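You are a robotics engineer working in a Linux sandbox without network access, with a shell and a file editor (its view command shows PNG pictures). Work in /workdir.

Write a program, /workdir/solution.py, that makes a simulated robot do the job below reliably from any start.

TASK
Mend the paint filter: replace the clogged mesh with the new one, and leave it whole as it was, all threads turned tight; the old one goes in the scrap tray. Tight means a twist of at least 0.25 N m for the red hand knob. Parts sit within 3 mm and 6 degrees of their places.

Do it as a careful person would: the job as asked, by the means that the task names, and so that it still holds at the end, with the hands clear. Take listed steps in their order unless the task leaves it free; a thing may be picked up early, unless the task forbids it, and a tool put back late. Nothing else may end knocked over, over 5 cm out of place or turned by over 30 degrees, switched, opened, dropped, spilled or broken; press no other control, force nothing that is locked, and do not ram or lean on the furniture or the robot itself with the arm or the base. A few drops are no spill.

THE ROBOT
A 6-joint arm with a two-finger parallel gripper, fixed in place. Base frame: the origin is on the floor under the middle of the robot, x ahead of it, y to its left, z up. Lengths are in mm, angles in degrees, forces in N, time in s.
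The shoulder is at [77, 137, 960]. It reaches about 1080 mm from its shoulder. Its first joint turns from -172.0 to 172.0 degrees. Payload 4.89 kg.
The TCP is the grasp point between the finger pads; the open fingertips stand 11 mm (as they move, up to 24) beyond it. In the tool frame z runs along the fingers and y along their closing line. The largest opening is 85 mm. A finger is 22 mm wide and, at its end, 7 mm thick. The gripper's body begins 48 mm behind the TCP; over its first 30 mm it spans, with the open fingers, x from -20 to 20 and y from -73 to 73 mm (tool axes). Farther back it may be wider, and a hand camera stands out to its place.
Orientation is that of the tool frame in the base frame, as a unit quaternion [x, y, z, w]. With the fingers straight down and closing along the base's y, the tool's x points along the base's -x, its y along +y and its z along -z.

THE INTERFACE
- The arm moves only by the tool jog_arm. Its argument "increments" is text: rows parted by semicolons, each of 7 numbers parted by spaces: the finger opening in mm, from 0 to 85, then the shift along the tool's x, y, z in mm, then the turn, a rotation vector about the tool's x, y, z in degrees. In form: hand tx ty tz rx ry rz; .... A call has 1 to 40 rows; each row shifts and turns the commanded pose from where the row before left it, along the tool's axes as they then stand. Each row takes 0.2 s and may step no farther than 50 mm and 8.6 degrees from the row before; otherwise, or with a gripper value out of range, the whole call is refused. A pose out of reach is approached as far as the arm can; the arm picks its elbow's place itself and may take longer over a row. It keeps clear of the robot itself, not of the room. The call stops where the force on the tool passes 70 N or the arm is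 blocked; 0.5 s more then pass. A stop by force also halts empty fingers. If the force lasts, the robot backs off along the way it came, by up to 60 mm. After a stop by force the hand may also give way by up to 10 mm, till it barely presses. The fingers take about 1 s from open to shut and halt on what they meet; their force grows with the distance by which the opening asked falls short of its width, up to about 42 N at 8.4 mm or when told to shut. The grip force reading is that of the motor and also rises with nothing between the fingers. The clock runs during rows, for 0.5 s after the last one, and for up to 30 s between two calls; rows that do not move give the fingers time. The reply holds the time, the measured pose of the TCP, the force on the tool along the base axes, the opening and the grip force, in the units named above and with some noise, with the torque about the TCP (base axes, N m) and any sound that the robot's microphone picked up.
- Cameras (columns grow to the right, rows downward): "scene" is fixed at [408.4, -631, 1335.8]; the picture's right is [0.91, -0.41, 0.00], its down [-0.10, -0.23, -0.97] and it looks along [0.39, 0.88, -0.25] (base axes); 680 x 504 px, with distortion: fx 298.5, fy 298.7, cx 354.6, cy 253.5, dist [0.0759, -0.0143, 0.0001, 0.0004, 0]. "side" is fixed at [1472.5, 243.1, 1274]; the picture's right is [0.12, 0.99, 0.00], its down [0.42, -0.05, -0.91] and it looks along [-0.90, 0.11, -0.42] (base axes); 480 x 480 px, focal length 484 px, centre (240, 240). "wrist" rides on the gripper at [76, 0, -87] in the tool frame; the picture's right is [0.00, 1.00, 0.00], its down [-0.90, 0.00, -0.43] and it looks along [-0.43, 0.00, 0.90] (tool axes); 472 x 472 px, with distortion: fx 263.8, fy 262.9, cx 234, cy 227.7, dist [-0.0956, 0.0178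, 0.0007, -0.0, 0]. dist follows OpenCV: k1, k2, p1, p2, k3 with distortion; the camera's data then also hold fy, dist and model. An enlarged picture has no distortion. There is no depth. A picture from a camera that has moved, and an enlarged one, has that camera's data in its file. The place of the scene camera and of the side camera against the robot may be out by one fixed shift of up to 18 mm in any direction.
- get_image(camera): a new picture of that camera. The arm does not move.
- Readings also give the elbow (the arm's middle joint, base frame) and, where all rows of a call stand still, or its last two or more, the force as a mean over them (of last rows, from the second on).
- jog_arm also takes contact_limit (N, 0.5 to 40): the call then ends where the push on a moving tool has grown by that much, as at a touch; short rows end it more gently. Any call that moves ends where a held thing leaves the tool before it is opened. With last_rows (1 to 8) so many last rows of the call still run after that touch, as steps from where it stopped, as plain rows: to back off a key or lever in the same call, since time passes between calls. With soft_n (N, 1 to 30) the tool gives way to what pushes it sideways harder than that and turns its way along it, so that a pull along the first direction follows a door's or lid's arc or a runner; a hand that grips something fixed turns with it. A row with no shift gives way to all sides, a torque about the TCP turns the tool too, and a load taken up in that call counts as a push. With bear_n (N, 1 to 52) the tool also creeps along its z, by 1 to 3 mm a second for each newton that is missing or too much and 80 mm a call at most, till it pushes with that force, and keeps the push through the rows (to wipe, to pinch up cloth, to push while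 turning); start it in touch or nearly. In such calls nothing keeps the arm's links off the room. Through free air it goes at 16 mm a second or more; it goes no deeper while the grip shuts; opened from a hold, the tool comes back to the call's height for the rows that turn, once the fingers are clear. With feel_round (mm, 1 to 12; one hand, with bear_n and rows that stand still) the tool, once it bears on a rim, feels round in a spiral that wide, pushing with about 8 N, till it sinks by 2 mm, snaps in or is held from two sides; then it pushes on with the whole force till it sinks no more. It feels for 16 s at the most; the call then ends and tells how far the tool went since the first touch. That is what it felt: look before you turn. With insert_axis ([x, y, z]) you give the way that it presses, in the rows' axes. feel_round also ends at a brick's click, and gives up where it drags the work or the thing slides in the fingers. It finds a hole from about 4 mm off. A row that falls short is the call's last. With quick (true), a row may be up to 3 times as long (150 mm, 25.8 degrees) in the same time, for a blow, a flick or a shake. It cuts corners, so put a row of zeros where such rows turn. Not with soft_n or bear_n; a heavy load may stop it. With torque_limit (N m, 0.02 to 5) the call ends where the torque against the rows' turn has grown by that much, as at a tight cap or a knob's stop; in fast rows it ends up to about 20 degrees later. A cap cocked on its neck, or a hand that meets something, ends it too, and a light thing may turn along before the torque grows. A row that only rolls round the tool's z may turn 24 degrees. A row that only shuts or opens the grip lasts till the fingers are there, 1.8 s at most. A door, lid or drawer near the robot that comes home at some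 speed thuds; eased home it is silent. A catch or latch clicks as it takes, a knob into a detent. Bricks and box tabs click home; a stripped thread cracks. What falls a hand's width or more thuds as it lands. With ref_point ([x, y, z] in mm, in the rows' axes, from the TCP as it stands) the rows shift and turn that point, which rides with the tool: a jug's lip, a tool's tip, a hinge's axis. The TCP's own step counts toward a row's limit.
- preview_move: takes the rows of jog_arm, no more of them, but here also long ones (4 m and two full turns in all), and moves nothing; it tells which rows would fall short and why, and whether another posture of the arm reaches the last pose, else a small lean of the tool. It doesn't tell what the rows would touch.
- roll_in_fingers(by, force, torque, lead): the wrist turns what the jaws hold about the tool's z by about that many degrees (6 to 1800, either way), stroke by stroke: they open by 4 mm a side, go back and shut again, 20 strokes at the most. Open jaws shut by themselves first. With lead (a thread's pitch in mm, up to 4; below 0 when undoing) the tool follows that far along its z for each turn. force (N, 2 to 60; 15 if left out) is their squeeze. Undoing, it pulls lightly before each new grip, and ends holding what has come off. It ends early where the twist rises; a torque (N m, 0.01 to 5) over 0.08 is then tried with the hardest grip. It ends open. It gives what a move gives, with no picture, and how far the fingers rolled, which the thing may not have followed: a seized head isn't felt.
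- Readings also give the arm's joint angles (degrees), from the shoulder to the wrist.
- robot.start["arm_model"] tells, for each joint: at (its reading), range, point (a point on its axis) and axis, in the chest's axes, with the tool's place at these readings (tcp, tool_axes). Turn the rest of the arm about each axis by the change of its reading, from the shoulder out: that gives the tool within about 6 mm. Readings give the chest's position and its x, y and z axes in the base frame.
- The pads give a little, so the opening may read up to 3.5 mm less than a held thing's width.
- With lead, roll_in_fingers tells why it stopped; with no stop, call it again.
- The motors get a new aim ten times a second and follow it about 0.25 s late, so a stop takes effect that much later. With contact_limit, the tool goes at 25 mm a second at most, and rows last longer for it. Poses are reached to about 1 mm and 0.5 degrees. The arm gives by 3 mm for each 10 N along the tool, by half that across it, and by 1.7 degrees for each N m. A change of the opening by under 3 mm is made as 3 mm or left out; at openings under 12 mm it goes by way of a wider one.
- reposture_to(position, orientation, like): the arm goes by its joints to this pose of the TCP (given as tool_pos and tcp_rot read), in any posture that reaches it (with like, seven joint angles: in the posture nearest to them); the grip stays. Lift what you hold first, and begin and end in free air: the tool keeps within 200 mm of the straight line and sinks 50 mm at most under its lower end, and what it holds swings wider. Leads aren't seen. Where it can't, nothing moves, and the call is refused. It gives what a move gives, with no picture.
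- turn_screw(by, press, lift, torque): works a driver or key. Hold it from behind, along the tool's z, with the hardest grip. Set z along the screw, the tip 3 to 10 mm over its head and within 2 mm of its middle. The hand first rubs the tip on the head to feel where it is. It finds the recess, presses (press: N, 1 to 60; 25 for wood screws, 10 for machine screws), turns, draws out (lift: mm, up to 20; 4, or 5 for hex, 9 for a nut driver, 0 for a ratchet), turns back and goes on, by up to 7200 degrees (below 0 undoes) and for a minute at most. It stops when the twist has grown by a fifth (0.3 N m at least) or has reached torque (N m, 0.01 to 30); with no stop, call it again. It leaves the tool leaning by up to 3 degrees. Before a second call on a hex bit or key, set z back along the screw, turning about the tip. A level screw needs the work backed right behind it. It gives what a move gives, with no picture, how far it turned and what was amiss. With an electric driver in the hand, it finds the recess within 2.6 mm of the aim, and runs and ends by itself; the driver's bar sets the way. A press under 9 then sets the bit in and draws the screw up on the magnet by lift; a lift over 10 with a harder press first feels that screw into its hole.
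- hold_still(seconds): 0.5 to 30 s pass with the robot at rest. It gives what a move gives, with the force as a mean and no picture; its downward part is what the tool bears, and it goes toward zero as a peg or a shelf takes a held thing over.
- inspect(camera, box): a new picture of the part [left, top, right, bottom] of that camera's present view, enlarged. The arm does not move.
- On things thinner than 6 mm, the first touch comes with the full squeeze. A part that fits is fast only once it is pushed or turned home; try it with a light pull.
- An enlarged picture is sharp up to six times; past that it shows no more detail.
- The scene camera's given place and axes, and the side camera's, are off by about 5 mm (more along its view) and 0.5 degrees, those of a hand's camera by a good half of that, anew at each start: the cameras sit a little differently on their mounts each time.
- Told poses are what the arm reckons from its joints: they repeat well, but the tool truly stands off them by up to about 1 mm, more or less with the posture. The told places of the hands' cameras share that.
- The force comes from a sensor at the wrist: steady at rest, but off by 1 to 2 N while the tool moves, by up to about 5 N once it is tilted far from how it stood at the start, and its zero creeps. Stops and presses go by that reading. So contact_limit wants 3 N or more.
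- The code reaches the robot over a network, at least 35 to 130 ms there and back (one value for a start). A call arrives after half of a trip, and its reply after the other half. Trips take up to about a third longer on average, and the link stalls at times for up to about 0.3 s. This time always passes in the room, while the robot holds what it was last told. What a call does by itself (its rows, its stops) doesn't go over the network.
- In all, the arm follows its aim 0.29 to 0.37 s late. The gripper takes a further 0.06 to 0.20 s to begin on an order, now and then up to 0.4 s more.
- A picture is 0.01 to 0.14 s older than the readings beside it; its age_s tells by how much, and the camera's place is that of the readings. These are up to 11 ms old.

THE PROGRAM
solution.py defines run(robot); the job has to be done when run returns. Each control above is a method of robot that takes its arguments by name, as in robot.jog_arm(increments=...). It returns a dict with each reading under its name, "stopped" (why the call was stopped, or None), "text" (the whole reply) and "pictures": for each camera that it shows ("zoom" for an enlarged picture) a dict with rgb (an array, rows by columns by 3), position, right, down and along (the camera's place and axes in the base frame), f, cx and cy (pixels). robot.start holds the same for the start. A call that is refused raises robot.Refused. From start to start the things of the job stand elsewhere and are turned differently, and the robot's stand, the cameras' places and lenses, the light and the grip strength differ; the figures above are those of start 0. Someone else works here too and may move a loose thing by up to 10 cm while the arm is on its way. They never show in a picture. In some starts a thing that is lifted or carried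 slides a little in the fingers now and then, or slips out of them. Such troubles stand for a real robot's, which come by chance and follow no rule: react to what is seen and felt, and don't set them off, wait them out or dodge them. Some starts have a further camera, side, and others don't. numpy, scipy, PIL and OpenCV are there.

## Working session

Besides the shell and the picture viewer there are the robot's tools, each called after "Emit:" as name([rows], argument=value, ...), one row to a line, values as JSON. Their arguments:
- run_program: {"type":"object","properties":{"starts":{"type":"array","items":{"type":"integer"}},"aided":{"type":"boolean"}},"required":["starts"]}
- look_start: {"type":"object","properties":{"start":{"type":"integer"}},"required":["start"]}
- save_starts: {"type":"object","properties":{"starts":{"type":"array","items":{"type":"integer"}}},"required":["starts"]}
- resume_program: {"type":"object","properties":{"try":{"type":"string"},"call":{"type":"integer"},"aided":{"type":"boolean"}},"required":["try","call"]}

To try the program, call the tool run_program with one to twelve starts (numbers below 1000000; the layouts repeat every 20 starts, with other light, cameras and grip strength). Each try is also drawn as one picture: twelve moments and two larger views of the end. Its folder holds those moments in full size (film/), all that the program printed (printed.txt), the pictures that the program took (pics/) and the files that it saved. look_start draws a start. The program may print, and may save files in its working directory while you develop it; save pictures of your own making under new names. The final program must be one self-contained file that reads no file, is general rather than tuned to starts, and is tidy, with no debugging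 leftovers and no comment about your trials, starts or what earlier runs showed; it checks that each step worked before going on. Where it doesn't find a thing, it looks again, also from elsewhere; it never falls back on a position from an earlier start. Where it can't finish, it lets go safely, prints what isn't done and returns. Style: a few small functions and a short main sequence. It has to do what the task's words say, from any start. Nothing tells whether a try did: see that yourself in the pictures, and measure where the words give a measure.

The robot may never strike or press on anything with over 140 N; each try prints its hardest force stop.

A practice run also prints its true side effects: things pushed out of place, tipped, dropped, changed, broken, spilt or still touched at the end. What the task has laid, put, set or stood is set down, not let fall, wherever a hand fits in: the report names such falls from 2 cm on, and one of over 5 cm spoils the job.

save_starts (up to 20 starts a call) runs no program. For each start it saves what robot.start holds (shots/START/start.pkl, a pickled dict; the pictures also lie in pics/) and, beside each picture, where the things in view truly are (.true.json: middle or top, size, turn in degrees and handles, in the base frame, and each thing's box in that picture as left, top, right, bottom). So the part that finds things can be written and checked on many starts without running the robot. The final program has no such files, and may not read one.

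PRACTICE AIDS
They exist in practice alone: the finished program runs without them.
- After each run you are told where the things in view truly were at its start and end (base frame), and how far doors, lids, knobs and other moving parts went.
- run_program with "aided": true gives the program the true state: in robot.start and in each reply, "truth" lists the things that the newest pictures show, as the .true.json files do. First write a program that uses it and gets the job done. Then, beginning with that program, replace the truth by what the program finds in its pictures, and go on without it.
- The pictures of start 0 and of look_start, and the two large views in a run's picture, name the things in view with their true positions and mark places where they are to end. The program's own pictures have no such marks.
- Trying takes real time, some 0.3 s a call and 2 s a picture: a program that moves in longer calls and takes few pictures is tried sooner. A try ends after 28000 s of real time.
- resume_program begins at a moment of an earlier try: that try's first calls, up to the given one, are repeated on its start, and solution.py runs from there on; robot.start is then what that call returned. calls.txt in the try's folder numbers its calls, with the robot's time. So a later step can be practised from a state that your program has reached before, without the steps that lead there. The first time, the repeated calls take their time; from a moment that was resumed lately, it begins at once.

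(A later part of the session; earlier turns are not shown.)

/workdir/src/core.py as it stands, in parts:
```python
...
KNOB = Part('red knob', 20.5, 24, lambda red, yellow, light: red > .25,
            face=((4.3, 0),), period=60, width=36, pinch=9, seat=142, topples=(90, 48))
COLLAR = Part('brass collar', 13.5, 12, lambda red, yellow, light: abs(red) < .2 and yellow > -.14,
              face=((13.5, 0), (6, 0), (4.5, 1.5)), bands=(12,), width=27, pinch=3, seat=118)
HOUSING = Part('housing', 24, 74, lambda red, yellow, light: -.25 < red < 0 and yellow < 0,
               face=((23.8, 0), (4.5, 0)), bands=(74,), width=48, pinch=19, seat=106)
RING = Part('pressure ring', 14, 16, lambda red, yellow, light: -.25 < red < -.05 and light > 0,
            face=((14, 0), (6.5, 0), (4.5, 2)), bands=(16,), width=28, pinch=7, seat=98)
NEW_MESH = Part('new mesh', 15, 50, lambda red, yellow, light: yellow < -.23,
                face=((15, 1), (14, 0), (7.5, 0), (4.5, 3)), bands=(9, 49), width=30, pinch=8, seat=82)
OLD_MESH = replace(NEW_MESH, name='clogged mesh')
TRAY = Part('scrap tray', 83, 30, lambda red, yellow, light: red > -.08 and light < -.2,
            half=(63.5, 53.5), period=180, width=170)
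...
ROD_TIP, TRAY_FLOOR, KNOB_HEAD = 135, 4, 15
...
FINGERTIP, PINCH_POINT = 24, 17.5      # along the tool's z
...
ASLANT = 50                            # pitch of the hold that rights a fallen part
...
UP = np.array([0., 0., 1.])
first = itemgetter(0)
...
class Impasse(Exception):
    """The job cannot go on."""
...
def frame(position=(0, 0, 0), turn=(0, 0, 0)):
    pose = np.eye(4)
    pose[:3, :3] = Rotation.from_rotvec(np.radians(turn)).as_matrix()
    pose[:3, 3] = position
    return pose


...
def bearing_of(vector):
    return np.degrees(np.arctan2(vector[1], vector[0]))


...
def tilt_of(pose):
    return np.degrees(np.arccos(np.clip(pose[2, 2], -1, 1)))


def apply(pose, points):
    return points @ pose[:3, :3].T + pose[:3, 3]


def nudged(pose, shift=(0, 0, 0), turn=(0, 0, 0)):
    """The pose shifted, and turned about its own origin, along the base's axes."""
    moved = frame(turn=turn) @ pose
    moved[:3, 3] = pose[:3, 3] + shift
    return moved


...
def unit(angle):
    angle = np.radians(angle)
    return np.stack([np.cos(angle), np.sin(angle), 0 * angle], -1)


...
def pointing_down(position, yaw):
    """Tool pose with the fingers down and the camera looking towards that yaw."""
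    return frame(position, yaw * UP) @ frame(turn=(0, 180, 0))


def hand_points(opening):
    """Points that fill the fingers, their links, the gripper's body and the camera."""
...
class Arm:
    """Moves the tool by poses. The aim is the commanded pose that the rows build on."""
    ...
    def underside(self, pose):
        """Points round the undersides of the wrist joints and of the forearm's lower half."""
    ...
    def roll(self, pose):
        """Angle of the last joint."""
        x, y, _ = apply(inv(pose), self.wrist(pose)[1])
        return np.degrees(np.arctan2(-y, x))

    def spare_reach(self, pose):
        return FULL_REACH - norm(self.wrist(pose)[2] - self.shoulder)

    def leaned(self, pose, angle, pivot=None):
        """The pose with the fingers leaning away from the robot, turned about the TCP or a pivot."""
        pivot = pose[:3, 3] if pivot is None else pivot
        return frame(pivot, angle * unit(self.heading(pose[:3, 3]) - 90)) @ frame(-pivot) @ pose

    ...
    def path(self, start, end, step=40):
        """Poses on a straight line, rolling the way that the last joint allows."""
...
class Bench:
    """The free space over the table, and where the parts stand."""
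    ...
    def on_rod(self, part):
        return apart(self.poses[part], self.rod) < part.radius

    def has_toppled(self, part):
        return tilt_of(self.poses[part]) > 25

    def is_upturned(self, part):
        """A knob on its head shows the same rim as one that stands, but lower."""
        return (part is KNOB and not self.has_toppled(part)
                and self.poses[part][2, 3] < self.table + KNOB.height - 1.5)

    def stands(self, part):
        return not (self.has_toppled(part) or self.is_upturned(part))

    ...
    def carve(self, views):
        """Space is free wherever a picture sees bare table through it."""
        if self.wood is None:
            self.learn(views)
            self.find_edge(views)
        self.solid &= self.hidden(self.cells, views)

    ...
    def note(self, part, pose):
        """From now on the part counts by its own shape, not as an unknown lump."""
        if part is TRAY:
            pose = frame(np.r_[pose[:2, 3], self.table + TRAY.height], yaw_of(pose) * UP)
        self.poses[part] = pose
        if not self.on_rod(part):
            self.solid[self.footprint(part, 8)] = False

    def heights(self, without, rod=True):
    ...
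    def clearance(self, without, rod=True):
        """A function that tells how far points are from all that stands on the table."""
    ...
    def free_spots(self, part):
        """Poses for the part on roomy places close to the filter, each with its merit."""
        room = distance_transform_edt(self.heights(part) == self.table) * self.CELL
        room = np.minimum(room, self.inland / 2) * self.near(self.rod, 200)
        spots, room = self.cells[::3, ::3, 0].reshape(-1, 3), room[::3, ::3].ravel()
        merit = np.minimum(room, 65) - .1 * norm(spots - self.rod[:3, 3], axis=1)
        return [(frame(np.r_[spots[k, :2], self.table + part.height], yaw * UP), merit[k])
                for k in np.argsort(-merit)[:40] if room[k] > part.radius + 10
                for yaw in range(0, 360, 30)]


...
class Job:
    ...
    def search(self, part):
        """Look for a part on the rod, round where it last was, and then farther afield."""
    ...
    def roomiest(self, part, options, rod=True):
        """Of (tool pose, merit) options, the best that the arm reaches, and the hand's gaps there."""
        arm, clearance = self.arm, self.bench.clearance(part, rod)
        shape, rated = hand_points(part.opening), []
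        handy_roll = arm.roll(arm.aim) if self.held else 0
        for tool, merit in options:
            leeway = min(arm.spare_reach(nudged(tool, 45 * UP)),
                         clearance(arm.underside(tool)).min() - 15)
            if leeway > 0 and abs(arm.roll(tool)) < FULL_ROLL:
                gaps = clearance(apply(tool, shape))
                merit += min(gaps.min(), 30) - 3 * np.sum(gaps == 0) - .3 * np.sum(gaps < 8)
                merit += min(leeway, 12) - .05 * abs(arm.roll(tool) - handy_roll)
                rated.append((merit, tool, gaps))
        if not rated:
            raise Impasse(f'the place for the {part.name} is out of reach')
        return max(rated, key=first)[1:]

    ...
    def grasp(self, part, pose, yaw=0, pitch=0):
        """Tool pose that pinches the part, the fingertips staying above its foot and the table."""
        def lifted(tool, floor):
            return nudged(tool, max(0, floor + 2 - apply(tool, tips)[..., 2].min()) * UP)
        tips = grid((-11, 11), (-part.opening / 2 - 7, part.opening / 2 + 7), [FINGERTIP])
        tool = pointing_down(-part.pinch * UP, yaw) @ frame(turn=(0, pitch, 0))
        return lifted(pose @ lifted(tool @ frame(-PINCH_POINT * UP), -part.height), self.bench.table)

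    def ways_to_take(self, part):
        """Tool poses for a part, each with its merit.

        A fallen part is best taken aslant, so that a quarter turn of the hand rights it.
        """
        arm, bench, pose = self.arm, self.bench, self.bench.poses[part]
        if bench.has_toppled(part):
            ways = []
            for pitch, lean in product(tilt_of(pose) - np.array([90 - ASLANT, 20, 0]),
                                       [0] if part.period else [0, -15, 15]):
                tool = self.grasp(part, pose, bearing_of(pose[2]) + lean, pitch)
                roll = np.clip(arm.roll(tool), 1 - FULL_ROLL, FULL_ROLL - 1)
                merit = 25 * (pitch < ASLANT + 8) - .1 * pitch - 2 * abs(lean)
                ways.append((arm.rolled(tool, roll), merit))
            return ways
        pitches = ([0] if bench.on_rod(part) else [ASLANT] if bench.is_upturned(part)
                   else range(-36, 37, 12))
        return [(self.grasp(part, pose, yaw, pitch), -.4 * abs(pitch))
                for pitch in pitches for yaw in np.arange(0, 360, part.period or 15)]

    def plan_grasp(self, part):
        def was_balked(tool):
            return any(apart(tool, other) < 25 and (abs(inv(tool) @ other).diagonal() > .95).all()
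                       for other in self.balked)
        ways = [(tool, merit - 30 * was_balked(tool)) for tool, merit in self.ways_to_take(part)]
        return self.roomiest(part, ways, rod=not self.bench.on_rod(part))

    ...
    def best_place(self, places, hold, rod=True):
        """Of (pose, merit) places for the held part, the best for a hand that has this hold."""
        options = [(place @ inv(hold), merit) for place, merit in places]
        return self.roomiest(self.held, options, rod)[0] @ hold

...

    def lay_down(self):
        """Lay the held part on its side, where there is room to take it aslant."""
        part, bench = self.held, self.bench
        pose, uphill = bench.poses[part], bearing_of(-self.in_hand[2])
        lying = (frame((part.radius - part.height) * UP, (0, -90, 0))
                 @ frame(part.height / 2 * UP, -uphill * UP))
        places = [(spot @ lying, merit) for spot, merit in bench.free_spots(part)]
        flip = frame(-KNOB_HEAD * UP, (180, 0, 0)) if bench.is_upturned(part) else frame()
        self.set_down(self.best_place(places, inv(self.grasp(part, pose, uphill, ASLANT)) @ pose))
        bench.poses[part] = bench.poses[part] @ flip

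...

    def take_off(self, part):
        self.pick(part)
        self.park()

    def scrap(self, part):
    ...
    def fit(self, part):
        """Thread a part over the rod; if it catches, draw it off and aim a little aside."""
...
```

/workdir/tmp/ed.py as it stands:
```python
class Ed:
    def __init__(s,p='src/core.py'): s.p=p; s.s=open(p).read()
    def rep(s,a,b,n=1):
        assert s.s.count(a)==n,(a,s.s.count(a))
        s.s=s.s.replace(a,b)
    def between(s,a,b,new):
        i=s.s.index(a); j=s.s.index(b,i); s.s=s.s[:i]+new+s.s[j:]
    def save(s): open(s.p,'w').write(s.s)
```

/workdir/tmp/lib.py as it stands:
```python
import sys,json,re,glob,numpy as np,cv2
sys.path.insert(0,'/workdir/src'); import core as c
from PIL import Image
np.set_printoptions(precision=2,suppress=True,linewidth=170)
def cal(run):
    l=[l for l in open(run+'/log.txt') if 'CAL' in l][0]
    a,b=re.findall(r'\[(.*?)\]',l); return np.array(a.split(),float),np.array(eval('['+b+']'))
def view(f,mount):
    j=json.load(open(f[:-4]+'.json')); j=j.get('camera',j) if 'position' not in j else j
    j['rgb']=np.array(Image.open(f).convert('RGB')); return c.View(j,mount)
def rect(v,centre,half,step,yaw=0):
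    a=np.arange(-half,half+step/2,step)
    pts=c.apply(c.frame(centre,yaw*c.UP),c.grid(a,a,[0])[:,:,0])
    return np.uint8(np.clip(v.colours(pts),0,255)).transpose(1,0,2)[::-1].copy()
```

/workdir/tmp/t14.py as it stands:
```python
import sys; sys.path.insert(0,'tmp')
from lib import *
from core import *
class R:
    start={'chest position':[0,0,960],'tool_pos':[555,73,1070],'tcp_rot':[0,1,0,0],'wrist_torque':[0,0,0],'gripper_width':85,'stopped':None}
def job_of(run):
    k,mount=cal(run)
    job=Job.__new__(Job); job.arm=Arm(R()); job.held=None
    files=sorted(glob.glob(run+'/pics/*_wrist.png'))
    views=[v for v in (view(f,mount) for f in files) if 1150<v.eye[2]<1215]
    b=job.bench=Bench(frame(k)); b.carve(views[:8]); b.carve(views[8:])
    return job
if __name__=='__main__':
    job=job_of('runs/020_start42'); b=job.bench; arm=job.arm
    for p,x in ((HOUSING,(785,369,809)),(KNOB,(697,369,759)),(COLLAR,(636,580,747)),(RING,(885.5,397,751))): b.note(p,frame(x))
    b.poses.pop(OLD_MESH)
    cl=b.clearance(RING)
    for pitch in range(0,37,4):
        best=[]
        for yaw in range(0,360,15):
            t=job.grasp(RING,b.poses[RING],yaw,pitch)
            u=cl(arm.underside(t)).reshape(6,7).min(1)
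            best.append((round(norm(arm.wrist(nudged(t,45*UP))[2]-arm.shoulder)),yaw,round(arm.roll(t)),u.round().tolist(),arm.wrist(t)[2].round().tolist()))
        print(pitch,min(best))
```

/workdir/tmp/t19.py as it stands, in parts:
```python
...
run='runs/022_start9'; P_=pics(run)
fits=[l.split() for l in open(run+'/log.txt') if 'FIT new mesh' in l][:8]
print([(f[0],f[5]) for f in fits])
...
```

View /workdir/tmp/m.png

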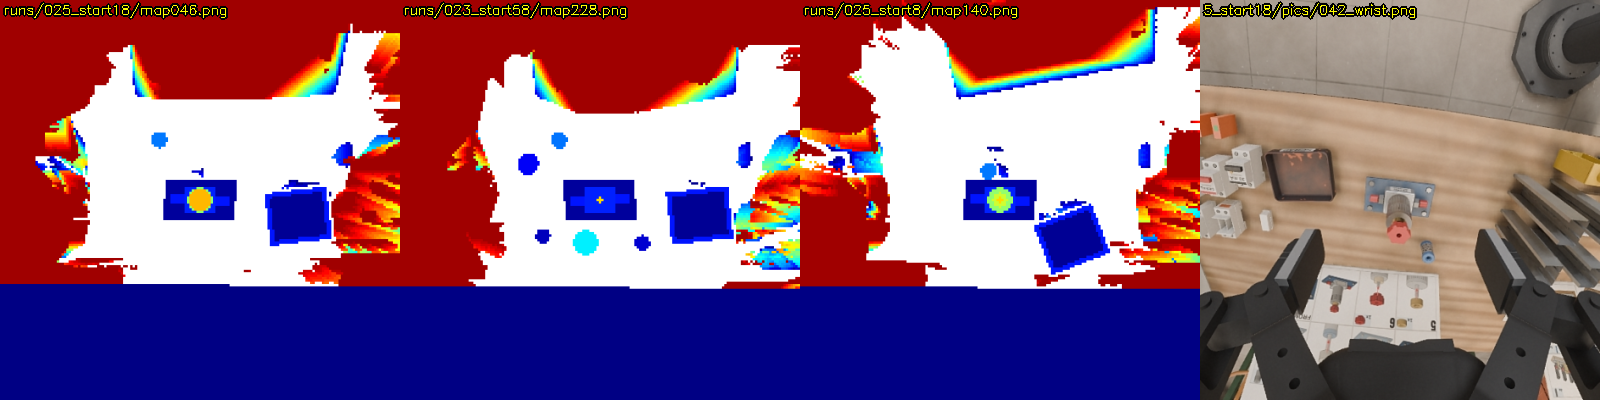

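```bash
cd /workdir && cat > tmp/t22.py <<'E'
import sys; sys.path.insert(0,'tmp')
from t14 import *
job=job_of('runs/025_start8'); b=job.bench; arm=job.arm; job.balked=[]
b.note(NEW_MESH,frame((487.9,536.3,784.6))); b.note(KNOB,frame((520.6,606.1,750.9),18*UP))
cl=b.clearance(KNOB)
for pitch in (50,38):
  for yaw in range(0,360,30):
    t=job.grasp(KNOB,b.poses[KNOB],yaw,pitch)
    u=cl(arm.underside(t)).reshape(6,7).min(1)
    g=cl(apply(t,hand_points(KNOB.opening)))
    print(pitch,yaw,'body az %.0f'%bearing_of(-t[:,2]),'spare %.0f roll %.0f'%(arm.spare_reach(nudged(t,45*UP)),arm.roll(t)),u.round().tolist(),'gap %.0f'%g.min(),np.sum(g==0))
E
python3 tmp/t22.py
```

```text
50 0 body az 18 spare -59 roll 13 [59.0, 103.0, 47.0, 70.0, 66.0, 45.0] gap 14 0
50 30 body az 48 spare -89 roll -3 [0.0, 32.0, 115.0, 135.0, 105.0, 68.0] gap 0 24
50 60 body az 78 spare -70 roll -19 [0.0, 0.0, 61.0, 104.0, 92.0, 70.0] gap 0 269
50 90 body az 108 spare -0 roll -41 [0.0, 10.0, 48.0, 104.0, 117.0, 94.0] gap 0 339
50 120 body az 138 spare 106 roll -75 [11.0, 21.0, 93.0, 90.0, 71.0, 54.0] gap 0 39
50 150 body az 168 spare 203 roll -121 [25.0, 5.0, 58.0, 41.0, 32.0, 50.0] gap 0 2
50 180 body az -162 spare 272 roll -157 [32.0, 0.0, 25.0, 0.0, 10.0, 45.0] gap 0 24
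50 210 body az -132 spare 311 roll 175 [66.0, 15.0, 15.0, 5.0, 14.0, 50.0] gap 0 19
50 240 body az -102 spare 301 roll 146 [30.0, 0.0, 74.0, 64.0, 65.0, 75.0] gap 0 118
50 270 body az -72 spare 243 roll 104 [45.0, 50.0, 16.0, 54.0, 106.0, 106.0] gap 0 54
50 300 body az -42 spare 132 roll 60 [51.0, 66.0, 0.0, 14.0, 53.0, 86.0] gap 0 6
50 330 body az -12 spare 18 roll 32 [72.0, 112.0, 22.0, 45.0, 43.0, 50.0] gap 5 0
38 0 body az 18 spare -12 roll 16 [68.0, 119.0, 83.0, 87.0, 78.0, 63.0] gap 14 0
38 30 body az 48 spare -38 roll -3 [0.0, 62.0, 133.0, 131.0, 96.0, 89.0] gap 0 1
38 60 body az 78 spare -21 roll -24 [0.0, 45.0, 111.0, 114.0, 84.0, 90.0] gap 0 72
38 90 body az 108 spare 35 roll -49 [0.0, 41.0, 97.0, 119.0, 119.0, 82.0] gap 0 111
38 120 body az 138 spare 119 roll -82 [14.0, 49.0, 82.0, 111.0, 83.0, 58.0] gap 0 7
38 150 body az 168 spare 200 roll -120 [66.0, 21.0, 52.0, 66.0, 58.0, 50.0] gap 0 2
38 180 body az -162 spare 260 roll -155 [65.0, 0.0, 27.0, 0.0, 32.0, 50.0] gap 0 6
38 210 body az -132 spare 291 roll 175 [75.0, 35.0, 5.0, 15.0, 46.0, 50.0] gap 0 2
38 240 body az -102 spare 281 roll 143 [44.0, 22.0, 54.0, 45.0, 65.0, 61.0] gap 0 35
38 270 body az -72 spare 228 roll 106 [59.0, 50.0, 5.0, 55.0, 90.0, 88.0] gap 0 16
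38 300 body az -42 spare 142 roll 68 [90.0, 72.0, 15.0, 32.0, 57.0, 90.0] gap 0 3
38 330 body az -12 spare 52 roll 39 [110.0, 123.0, 46.0, 56.0, 50.0, 56.0] gap 7 0
```

```bash
cd /workdir && cat > tmp/e24.py <<'E'
import sys; sys.path.insert(0,'tmp')
from ed import *
e=Ed()
e.rep('''        """Poses for the part on roomy places close to the filter, each with its merit."""''',
      '''        """Poses for the part on free places close to the filter, with their merits, best first."""''')
e.rep('for k in np.argsort(-merit)[:40] if','for k in np.argsort(-merit) if')
e.rep('''                rated.append((merit, tool, gaps))
''','''                rated.append((merit, tool, gaps))
            if len(rated) > 500:
                break
''')
e.rep('''        pitches = ([0] if bench.on_rod(part) else [ASLANT] if bench.is_upturned(part)
                   else range(-36, 37, 12))
        return [(self.grasp(part, pose, yaw, pitch), -.4 * abs(pitch))
                for pitch in pitches for yaw in np.arange(0, 360, part.period or 15)]
''','''        merits = ({0: 0} if bench.on_rod(part) else {ASLANT: 35, 0: 0} if bench.is_upturned(part)
                  else {pitch: -.4 * abs(pitch) for pitch in range(-36, 37, 12)})
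        return [(self.grasp(part, pose, yaw, pitch), merit)
                for pitch, merit in merits.items() for yaw in np.arange(0, 360, part.period or 15)]
''')
e.rep('merit = 25 * (pitch < ASLANT + 8)','merit = 30 * (pitch < ASLANT + 8)')
e.between('    def lay_down(self):','    def take_off','''    def hold_pitch(self):
        return 180 - tilt_of(self.in_hand)

    def lay_down(self):
        """Put a fallen part where it can be taken aslant, on its side if the hold allows that."""
        part, bench = self.held, self.bench
        pose, yaw = bench.poses[part], bearing_of(self.in_hand[1]) - 90
        rest, flip = frame((KNOB_HEAD - part.height) * UP), frame()
        if self.hold_pitch() > ASLANT / 2:
            rest = (frame((part.radius - part.height) * UP, (0, -90, 0))
                    @ frame(part.height / 2 * UP, -yaw * UP))
            flip = frame(-KNOB_HEAD * UP, (180, 0, 0)) if bench.is_upturned(part) else frame()
        places = [(spot @ rest, merit) for spot, merit in bench.free_spots(part)]
        self.set_down(self.best_place(places, inv(self.grasp(part, pose, yaw, ASLANT)) @ pose))
        bench.poses[part] = bench.poses[part] @ flip

    def park(self):
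        """Stand the held part on the table, or lay it there if that is all the hold allows."""
        if self.bench.is_upturned(self.held) or self.hold_pitch() > ASLANT + 12:
            self.lay_down()
        else:
            self.set_down(self.best_place(self.bench.free_spots(self.held), self.in_hand))

''')
e.rep('''                face=((15, 1), (14, 0), (7.5, 0), (4.5, 3)), bands=(9, 49), width=30, pinch=8, seat=82)''',
'''                face=((15, 1), (14, 0), (7.5, 0), (4.5, 3)), bands=(9, 49), width=30, pinch=8,
                seat=82)''')
e.rep('"""The pose with the fingers leaning away from the robot, turned about the TCP or a pivot."""','"""The pose with the fingers leaning away from the robot, about the TCP or a pivot."""')
e.rep('"""Of (tool pose, merit) options, the best that the arm reaches, and the hand\'s gaps there."""','"""Of (tool pose, merit) options, the best within reach, and the hand\'s gaps there."""')
e.rep('''        tool = pointing_down(-part.pinch * UP, yaw) @ frame(turn=(0, pitch, 0))
        return lifted(pose @ lifted(tool @ frame(-PINCH_POINT * UP), -part.height), self.bench.table)
''','''        pinch = pointing_down(-part.pinch * UP, yaw) @ frame(turn=(0, pitch, 0))
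        tool = lifted(pinch @ frame(-PINCH_POINT * UP), -part.height)
        return lifted(pose @ tool, self.bench.table)
''')
e.save()
E
python3 tmp/e24.py; awk 'length>100{print FILENAME": "FNR": "length}' src/core.py
cat > tmp/t23.py <<'E'
import sys,time; sys.path.insert(0,'tmp')
from t14 import *
job=job_of('runs/025_start18'); b=job.bench; arm=job.arm; job.balked=[]
b.note(NEW_MESH,frame((624,651,784.6))); b.note(KNOB,frame((557,570,759),18*UP)); b.note(COLLAR,frame((561,480,747))); b.note(TRAY,frame((919,491,765),7*UP))
for part in (HOUSING,RING):
    t0=time.time(); job.held=None
    tool,g=job.plan_grasp(part); arm.aim=tool; job.held=part; job.in_hand=inv(tool)@b.poses[part]
    sp=b.free_spots(part); p=job.best_place(sp,job.in_hand); b.poses[part]=p
    print(part.name,len(sp),p[:3,3],arm.roll(p@inv(job.in_hand)),'%.1fs'%(time.time()-t0))
# yaw formula
for yaw,pitch in ((0,0),(60,50),(-100,90),(170,70)):
    t=job.grasp(RING,frame((0,0,900)),yaw,pitch); h=inv(t)@frame((0,0,900))
    print(yaw,bearing_of(h[1])-90,bearing_of(-h[2]),180-tilt_of(h))
job=job_of('runs/025_start8'); b=job.bench; arm=job.arm; job.balked=[]
b.note(NEW_MESH,frame((487.9,536.3,784.6))); b.note(KNOB,frame((520.6,606.1,750.9),18*UP)); b.note(TRAY,frame((661,392,765),21*UP))
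def set_down(target):
    tool=target@inv(job.in_hand)
    print('  set down',target[:3,3],'tilt %.0f'%tilt_of(target),'tool tilt %.0f roll %.0f spare %.0f'%(180-tilt_of(tool),arm.roll(tool),arm.spare_reach(tool)))
    b.poses[job.held]=target; job.held=None; arm.aim=tool
job.set_down=set_down
for k in range(4):
    job.held=None
    if b.stands(KNOB): break
    tool,g=job.plan_grasp(KNOB); arm.aim=tool; job.held=KNOB; job.in_hand=inv(tool)@b.poses[KNOB]
    print('take pitch %.0f gap %.0f'%(job.hold_pitch(),g.min()))
    job.park()
    if b.has_toppled(KNOB): b.poses[KNOB][2,3]=b.table+18
E
python3 tmp/t23.py
```

```text
housing 2232 [680.8 436.3 809.3] -4.995346678434611 1.3s
pressure ring 2868 [800.8 436.3 751.3] -8.403048163400651 1.3s
0 0.0 -180.0 0.0
60 59.99999999999997 59.999999999999986 50.0
-100 -100.0 -100.0 89.99999999999997
170 -190.0 170.0 70.0
take pitch 0 gap 10
  set down [361.5 505.8 749.4] tilt 0 tool tilt 0 roll -44 spare 325
take pitch 50 gap 30
  set down [581.89 589.8  754.9 ] tilt 90 tool tilt 40 roll -129 spare 64
take pitch 50 gap 7
  set down [361.5 505.8 758.4] tilt 0 tool tilt 50 roll -23 spare 116
```

```bash
cd /workdir && nproc && cat > tmp/t24.py <<'E'
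import os; os.environ['OMP_NUM_THREADS']='1'; os.environ['OPENBLAS_NUM_THREADS']='1'
import sys,time,copy; sys.path.insert(0,'tmp')
from t14 import *
from multiprocessing import Pool
cv2.setNumThreads(1)
class Done(Exception): pass
def first_seen(run,name):
    for l in open(run+'/log.txt'):
        m=re.search(r'SEE '+name+r' ok \[([^\]]*)\].*yaw (-?\d+)',l)
        if m: return frame(np.array(m.group(1).split(),float),float(m.group(2))*UP)
def base(run):
    k,mount=cal(run)
    job=Job.__new__(Job); job.arm=Arm(R()); job.held=None; job.balked=[]
    files=sorted(glob.glob(run+'/pics/*_wrist.png'))
    views=[v for v in (view(f,mount) for f in files) if 1150<v.eye[2]<1215]
    b=job.bench=Bench(frame(k)); b.carve(views[:8])
    b.note(TRAY,first_seen(run,'scrap tray')); b.note(NEW_MESH,first_seen(run,'new mesh'))
    return job
def trial(args):
    run,n=args; out=[]
    job0=base(run)
    for t in range(n):
        rng=np.random.default_rng(abs(hash((run,t)))%2**32)
        job=copy.copy(job0); job.arm=copy.copy(job0.arm); b=job.bench=copy.copy(job0.bench); b.solid=b.solid.copy(); b.poses=dict(b.poses); arm=job.arm
        b.rod=nudged(b.rod,np.r_[rng.normal(0,1.5,2),0]); b.poses.update({p:b.seat(p) for p in (KNOB,COLLAR,HOUSING,RING,OLD_MESH)})
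        notes=[]
        def shove(part):
            room=distance_transform_edt(b.heights(part)==b.table)*5
            for _ in range(50):
                p=nudged(b.poses[part],rng.uniform(30,100)*unit(rng.uniform(0,360)))
                i,j=np.rint((p[:2,3]-b.cells[0,0,0,:2])/5).astype(int)
                if 0<=i<169 and 0<=j<169 and room[i,j]>part.radius+8: b.note(part,p); notes.append('shove %s %s'%(part.name,p[:2,3].round())); return
        def pick(part):
            if not b.on_rod(part) and t and rng.random()<.4: shove(part)
            tool,g=job.plan_grasp(part)
            if np.sum(g==0)>12: raise Impasse('no room '+part.name)
            if g.min()<5: notes.append('tight pick %s %d'%(part.name,np.sum(g==0)))
            arm.aim=tool; job.held=part; job.in_hand=inv(tool)@b.poses[part]; arm.opening=part.width-12; arm.width=part.width
        def put(target,*a):
            part=job.held; tool=target@inv(job.in_hand)
            g=b.clearance(part,rod=not a)(apply(tool,hand_points(part.opening)))
            if g.min()<8: notes.append('tight put %s %.0f %d'%(part.name,g.min(),np.sum(g==0)))
            b.poses[part]=target; job.held=None; arm.aim=tool
            if a: raise Done
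        job.pick=pick; job.set_down=put; job.carry_to=put; job.locate=lambda p:0
        try:
            for p in (KNOB,COLLAR,HOUSING,RING): job.take_off(p)
            job.scrap(OLD_MESH)
            for p in (NEW_MESH,RING,HOUSING,COLLAR,KNOB):
                try: job.fit(p)
                except Done: pass
            job.plan_grasp(KNOB)
            res='ok'
        except Impasse as e: res='FAIL '+str(e)
        out.append((run,t,res,notes))
    return out
if __name__=='__main__':
    runs=[r for k in sys.argv[2:] for r in sorted(glob.glob('runs/%s_start*'%k))]
    tot=0
    with Pool(os.cpu_count()) as pool:
        for out in pool.imap_unordered(trial,[(r,int(sys.argv[1])) for r in runs]):
            for run,t,res,notes in out:
                tot+=1
                if res!='ok' or any('tight' in x for x in notes): print(run,t,res,notes if res!='ok' else [x for x in notes if 'tight' in x],flush=True)
    print('trials',tot)
E
time timeout 570 python3 tmp/t24.py 2 025 2>&1 | tail -30
```

```text
2
runs/025_start17 0 FAIL no room new mesh []
trials 24
real	2m3.480s
user	3m40.024s
sys	0m18.584s
```

```bash
cd /workdir && grep -H "PLAN" runs/0{20,21,23,24,25}_start*/log.txt | awk '{for(i=1;i<=NF;i++) if($i=="gap" && $(i+1)<12) print}' | sed 's/.log.txt//' | cut -c1-140 | head -50; (timeout 3400 python3 tmp/t24.py 8 021 023 025 > tmp/t24.out 2>&1 &)
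```

```text
runs/020_start32:   PLAN new mesh [504.2 314.5 793.9] roll 82 tilt 1 gap 11 inside 0
runs/020_start32:   PLAN new mesh [504.2 314.5 793.9] roll 82 tilt 1 gap 11 inside 0
runs/020_start35:   PLAN new mesh [784.5  60.  795.1] roll -36 tilt 0 gap 7 inside 0
runs/020_start35:   PLAN new mesh [784.5  60.  795.1] roll 69 tilt 0 gap 9 inside 0
runs/020_start36:   PLAN brass collar [626.3 537.2 761.4] roll -56 tilt 0 gap 10 inside 0
runs/020_start36:   PLAN brass collar [626.3 537.2 761.4] roll -56 tilt 0 gap 10 inside 0
runs/020_start38:   PLAN clogged mesh [893.1 474.2 797.7] roll -68 tilt 15 gap 5 inside 0
runs/021_start34:   PLAN new mesh [396.6 420.9 792.1] roll -151 tilt 24 gap 10 inside 0
runs/021_start42:   PLAN clogged mesh [840.8 595.8 798.4] roll -1 tilt 21 gap 11 inside 0
runs/021_start46:   PLAN new mesh [381.  429.2 790.6] roll -4 tilt 36 gap 5 inside 0
runs/023_start54:   PLAN new mesh [398.6 419.3 792.3] roll -151 tilt 24 gap 10 inside 0
runs/023_start54:   PLAN brass collar [670.5 508.7 760.7] roll 30 tilt 1 gap 5 inside 0
runs/023_start54:   PLAN brass collar [670.5 508.7 760.7] roll 30 tilt 1 gap 5 inside 0
runs/023_start55:   PLAN new mesh [780.8  60.1 794.8] roll 10 tilt 0 gap 5 inside 0
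runs/023_start55:   PLAN new mesh [780.8  60.1 794.8] roll -50 tilt 0 gap 7 inside 0
runs/023_start57:   PLAN new mesh [417.2 377.8 791.3] roll 11 tilt 36 gap 0 inside 11
runs/023_start57:   PLAN new mesh [415.6 279.4 794.4] roll -62 tilt 12 gap 10 inside 0
runs/023_start58:   PLAN clogged mesh [894.4 474.7 797.9] roll -8 tilt 14 gap 11 inside 0
runs/023_start61:   PLAN clogged mesh [855.1 364.2 798.4] roll -29 tilt 1 gap 11 inside 0
runs/023_start62:   PLAN clogged mesh [839.2 596.3 797.5] roll -0 tilt 21 gap 10 inside 0
runs/023_start65:   PLAN new mesh [445.  494.1 791. ] roll -3 tilt 36 gap 11 inside 0
runs/024_start1:   PLAN red knob [708.7 445.4 768.6] roll 21 tilt 0 gap 5 inside 0
runs/024_start1:   PLAN red knob [708.7 445.4 768.6] roll 21 tilt 0 gap 5 inside 0
runs/024_start10:   PLAN new mesh [654.1 345.7 792.2] roll 103 tilt 24 gap 10 inside 0
runs/024_start2:   PLAN red knob [519.9 514.  769.1] roll -165 tilt 20 gap 0 inside 3
runs/024_start2:   PLAN red knob [514.2 512.1 770.1] roll -162 tilt 0 gap 5 inside 0
runs/024_start2:   PLAN clogged mesh [790.8 599.3 798.1] roll -59 tilt 14 gap 11 inside 0
runs/024_start3:   PLAN red knob [351.4 461.9 760.5] roll 7 tilt 49 gap 0 inside 5
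runs/024_start5:   PLAN pressure ring [628.4 597.  763.2] roll -7 tilt 12 gap 5 inside 0
runs/024_start5:   PLAN pressure ring [628.4 597.  763.2] roll -7 tilt 12 gap 5 inside 0
runs/024_start7:   PLAN new mesh [669.8 238.1 791.7] roll 77 tilt 24 gap 5 inside 0
runs/024_start7:   PLAN housing [957.6 502.7 770.9] roll -10 tilt 40 gap 5 inside 0
runs/024_start7:   PLAN housing [957.6 502.7 770.9] roll -10 tilt 40 gap 5 inside 0
runs/024_start9:   PLAN clogged mesh [802.5 323.1 799.5] roll 44 tilt 0 gap 10 inside 0
runs/025_start10:   PLAN red knob [480.6 418.7 761. ] roll -22 tilt 49 gap 7 inside 0
runs/025_start13:   PLAN red knob [730.2 679.8 766.2] roll -66 tilt 24 gap 0 inside 1
runs/025_start13:   PLAN red knob [730.2 679.8 766.2] roll -66 tilt 24 gap 0 inside 1
runs/025_start14:   PLAN clogged mesh [758.3 493.1 798. ] roll -34 tilt 1 gap 10 inside 0
runs/025_start14:   PLAN new mesh [396.4 428.6 791.1] roll -14 tilt 36 gap 5 inside 0
runs/025_start14:   PLAN brass collar [596.3 598.6 761.6] roll -66 tilt 0 gap 5 inside 0
runs/025_start14:   PLAN brass collar [596.3 598.6 761.6] roll -66 tilt 0 gap 5 inside 0
runs/025_start16:   PLAN pressure ring [611.5 541.3 765.4] roll -112 tilt 20 gap 0 inside 5
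runs/025_start16:   PLAN pressure ring [611.5 541.3 765.4] roll -112 tilt 20 gap 0 inside 5
runs/025_start17:   PLAN housing [853.2 305.6 769.9] roll 44 tilt 40 gap 5 inside 0
runs/025_start17:   PLAN new mesh [411.1 376.  792.6] roll -155 tilt 24 gap 5 inside 0
runs/025_start17:   PLAN brass collar [697.9 398.6 767.6] roll 65 tilt 20 gap 10 inside 0
runs/025_start17:   PLAN brass collar [697.9 398.6 767.6] roll 65 tilt 20 gap 10 inside 0
runs/025_start4:   PLAN red knob [642.2 490.9 760.6] roll 83 tilt 50 gap 0 inside 8
runs/025_start4:   PLAN red knob [642.2 490.9 760.6] roll 83 tilt 50 gap 0 inside 8
runs/025_start4:   PLAN red knob [679.5 485.2 769.6] roll 59 tilt 0 gap 11 inside 0
```

```bash
sleep 575; cat /workdir/tmp/t24.out
```

```text
runs/021_start34 5 ok ['tight pick brass collar 1']
runs/021_start42 0 ok ['tight put clogged mesh 7 0']
runs/021_start42 1 ok ['tight put clogged mesh 7 0']
runs/021_start42 2 ok ['tight put clogged mesh 7 0']
runs/021_start42 3 ok ['tight put clogged mesh 7 0']
runs/021_start42 4 ok ['tight put clogged mesh 7 0']
runs/021_start42 5 ok ['tight put clogged mesh 7 0']
runs/021_start42 6 ok ['tight put clogged mesh 7 0']
runs/021_start42 7 ok ['tight put clogged mesh 7 0']
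runs/021_start47 0 ok ['tight put clogged mesh 5 0', 'tight pick new mesh 1']
runs/021_start47 1 FAIL no room new mesh ['tight put clogged mesh 5 0', 'shove new mesh [703. 223.]']
runs/021_start47 2 ok ['tight put clogged mesh 5 0', 'tight pick new mesh 1']
runs/021_start47 3 ok ['tight put clogged mesh 5 0']
runs/021_start47 4 ok ['tight put clogged mesh 5 0', 'tight pick new mesh 1']
runs/021_start47 5 ok ['tight put clogged mesh 5 0']
runs/021_start47 6 ok ['tight put clogged mesh 5 0', 'tight pick new mesh 1']
runs/021_start47 7 ok ['tight put clogged mesh 5 0', 'tight pick new mesh 1']
runs/021_start48 1 ok ['tight pick pressure ring 1']
runs/021_start53 6 ok ['tight pick brass collar 4']
runs/021_start53 7 ok ['tight pick new mesh 1']
runs/023_start54 0 ok ['tight put clogged mesh 5 0']
runs/023_start54 1 ok ['tight put clogged mesh 5 0', 'tight pick red knob 12']
runs/023_start54 2 ok ['tight put clogged mesh 5 0']
runs/023_start54 3 ok ['tight put clogged mesh 5 0']
runs/023_start54 4 ok ['tight put clogged mesh 5 0']
runs/023_start54 5 ok ['tight put clogged mesh 5 0']
runs/023_start54 6 ok ['tight put clogged mesh 5 0']
runs/023_start54 7 ok ['tight put clogged mesh 5 0']
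runs/023_start57 7 ok ['tight pick red knob 2']
runs/023_start58 0 ok ['tight put clogged mesh 0 2']
runs/023_start58 1 ok ['tight put clogged mesh 0 2']
runs/023_start58 2 ok ['tight put clogged mesh 0 2']
runs/023_start58 3 ok ['tight put clogged mesh 0 2']
runs/023_start58 4 ok ['tight put clogged mesh 0 2']
runs/023_start58 5 ok ['tight put clogged mesh 0 2']
runs/023_start58 6 ok ['tight put clogged mesh 0 2']
runs/023_start58 7 ok ['tight put clogged mesh 0 2']
runs/023_start60 4 ok ['tight pick red knob 2']
```

```bash
sleep 575; cat /workdir/tmp/t24.out
```

```text
runs/021_start34 5 ok ['tight pick brass collar 1']
runs/021_start42 0 ok ['tight put clogged mesh 7 0']
runs/021_start42 1 ok ['tight put clogged mesh 7 0']
runs/021_start42 2 ok ['tight put clogged mesh 7 0']
runs/021_start42 3 ok ['tight put clogged mesh 7 0']
runs/021_start42 4 ok ['tight put clogged mesh 7 0']
runs/021_start42 5 ok ['tight put clogged mesh 7 0']
runs/021_start42 6 ok ['tight put clogged mesh 7 0']
runs/021_start42 7 ok ['tight put clogged mesh 7 0']
runs/021_start47 0 ok ['tight put clogged mesh 5 0', 'tight pick new mesh 1']
runs/021_start47 1 FAIL no room new mesh ['tight put clogged mesh 5 0', 'shove new mesh [703. 223.]']
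runs/021_start47 2 ok ['tight put clogged mesh 5 0', 'tight pick new mesh 1']
runs/021_start47 3 ok ['tight put clogged mesh 5 0']
runs/021_start47 4 ok ['tight put clogged mesh 5 0', 'tight pick new mesh 1']
runs/021_start47 5 ok ['tight put clogged mesh 5 0']
runs/021_start47 6 ok ['tight put clogged mesh 5 0', 'tight pick new mesh 1']
runs/021_start47 7 ok ['tight put clogged mesh 5 0', 'tight pick new mesh 1']
runs/021_start48 1 ok ['tight pick pressure ring 1']
runs/021_start53 6 ok ['tight pick brass collar 4']
runs/021_start53 7 ok ['tight pick new mesh 1']
runs/023_start54 0 ok ['tight put clogged mesh 5 0']
runs/023_start54 1 ok ['tight put clogged mesh 5 0', 'tight pick red knob 12']
runs/023_start54 2 ok ['tight put clogged mesh 5 0']
runs/023_start54 3 ok ['tight put clogged mesh 5 0']
runs/023_start54 4 ok ['tight put clogged mesh 5 0']
runs/023_start54 5 ok ['tight put clogged mesh 5 0']
runs/023_start54 6 ok ['tight put clogged mesh 5 0']
runs/023_start54 7 ok ['tight put clogged mesh 5 0']
runs/023_start57 7 ok ['tight pick red knob 2']
runs/023_start58 0 ok ['tight put clogged mesh 0 2']
runs/023_start58 1 ok ['tight put clogged mesh 0 2']
runs/023_start58 2 ok ['tight put clogged mesh 0 2']
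runs/023_start58 3 ok ['tight put clogged mesh 0 2']
runs/023_start58 4 ok ['tight put clogged mesh 0 2']
runs/023_start58 5 ok ['tight put clogged mesh 0 2']
runs/023_start58 6 ok ['tight put clogged mesh 0 2']
runs/023_start58 7 ok ['tight put clogged mesh 0 2']
runs/023_start60 4 ok ['tight pick red knob 2']
runs/023_start63 5 ok ['tight pick new mesh 2']
runs/023_start64 2 ok ['tight pick red knob 1']
runs/025_start10 6 ok ['tight pick red knob 2']
runs/025_start14 3 ok ['tight pick red knob 5']
runs/025_start17 0 FAIL no room new mesh []
runs/025_start17 1 FAIL no room new mesh []
runs/025_start17 4 FAIL no room new mesh []
runs/025_start17 5 FAIL no room new mesh []
trials 288
```

```bash
for i in $(seq 57); do grep -q trials /workdir/tmp/t24.out && break; sleep 10; done; cat /workdir/tmp/t24.out | cut -c1-250
```

```text
runs/021_start34 5 ok ['tight pick brass collar 1']
runs/021_start42 0 ok ['tight put clogged mesh 7 0']
runs/021_start42 1 ok ['tight put clogged mesh 7 0']
runs/021_start42 2 ok ['tight put clogged mesh 7 0']
runs/021_start42 3 ok ['tight put clogged mesh 7 0']
runs/021_start42 4 ok ['tight put clogged mesh 7 0']
runs/021_start42 5 ok ['tight put clogged mesh 7 0']
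runs/021_start42 6 ok ['tight put clogged mesh 7 0']
runs/021_start42 7 ok ['tight put clogged mesh 7 0']
runs/021_start47 0 ok ['tight put clogged mesh 5 0', 'tight pick new mesh 1']
runs/021_start47 1 FAIL no room new mesh ['tight put clogged mesh 5 0', 'shove new mesh [703. 223.]']
runs/021_start47 2 ok ['tight put clogged mesh 5 0', 'tight pick new mesh 1']
runs/021_start47 3 ok ['tight put clogged mesh 5 0']
runs/021_start47 4 ok ['tight put clogged mesh 5 0', 'tight pick new mesh 1']
runs/021_start47 5 ok ['tight put clogged mesh 5 0']
runs/021_start47 6 ok ['tight put clogged mesh 5 0', 'tight pick new mesh 1']
runs/021_start47 7 ok ['tight put clogged mesh 5 0', 'tight pick new mesh 1']
runs/021_start48 1 ok ['tight pick pressure ring 1']
runs/021_start53 6 ok ['tight pick brass collar 4']
runs/021_start53 7 ok ['tight pick new mesh 1']
runs/023_start54 0 ok ['tight put clogged mesh 5 0']
runs/023_start54 1 ok ['tight put clogged mesh 5 0', 'tight pick red knob 12']
runs/023_start54 2 ok ['tight put clogged mesh 5 0']
runs/023_start54 3 ok ['tight put clogged mesh 5 0']
runs/023_start54 4 ok ['tight put clogged mesh 5 0']
runs/023_start54 5 ok ['tight put clogged mesh 5 0']
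runs/023_start54 6 ok ['tight put clogged mesh 5 0']
runs/023_start54 7 ok ['tight put clogged mesh 5 0']
runs/023_start57 7 ok ['tight pick red knob 2']
runs/023_start58 0 ok ['tight put clogged mesh 0 2']
runs/023_start58 1 ok ['tight put clogged mesh 0 2']
runs/023_start58 2 ok ['tight put clogged mesh 0 2']
runs/023_start58 3 ok ['tight put clogged mesh 0 2']
runs/023_start58 4 ok ['tight put clogged mesh 0 2']
runs/023_start58 5 ok ['tight put clogged mesh 0 2']
runs/023_start58 6 ok ['tight put clogged mesh 0 2']
runs/023_start58 7 ok ['tight put clogged mesh 0 2']
runs/023_start60 4 ok ['tight pick red knob 2']
runs/023_start63 5 ok ['tight pick new mesh 2']
runs/023_start64 2 ok ['tight pick red knob 1']
runs/025_start10 6 ok ['tight pick red knob 2']
runs/025_start14 3 ok ['tight pick red knob 5']
runs/025_start17 0 FAIL no room new mesh []
runs/025_start17 1 FAIL no room new mesh []
runs/025_start17 4 FAIL no room new mesh []
runs/025_start17 5 FAIL no room new mesh []
trials 288
```

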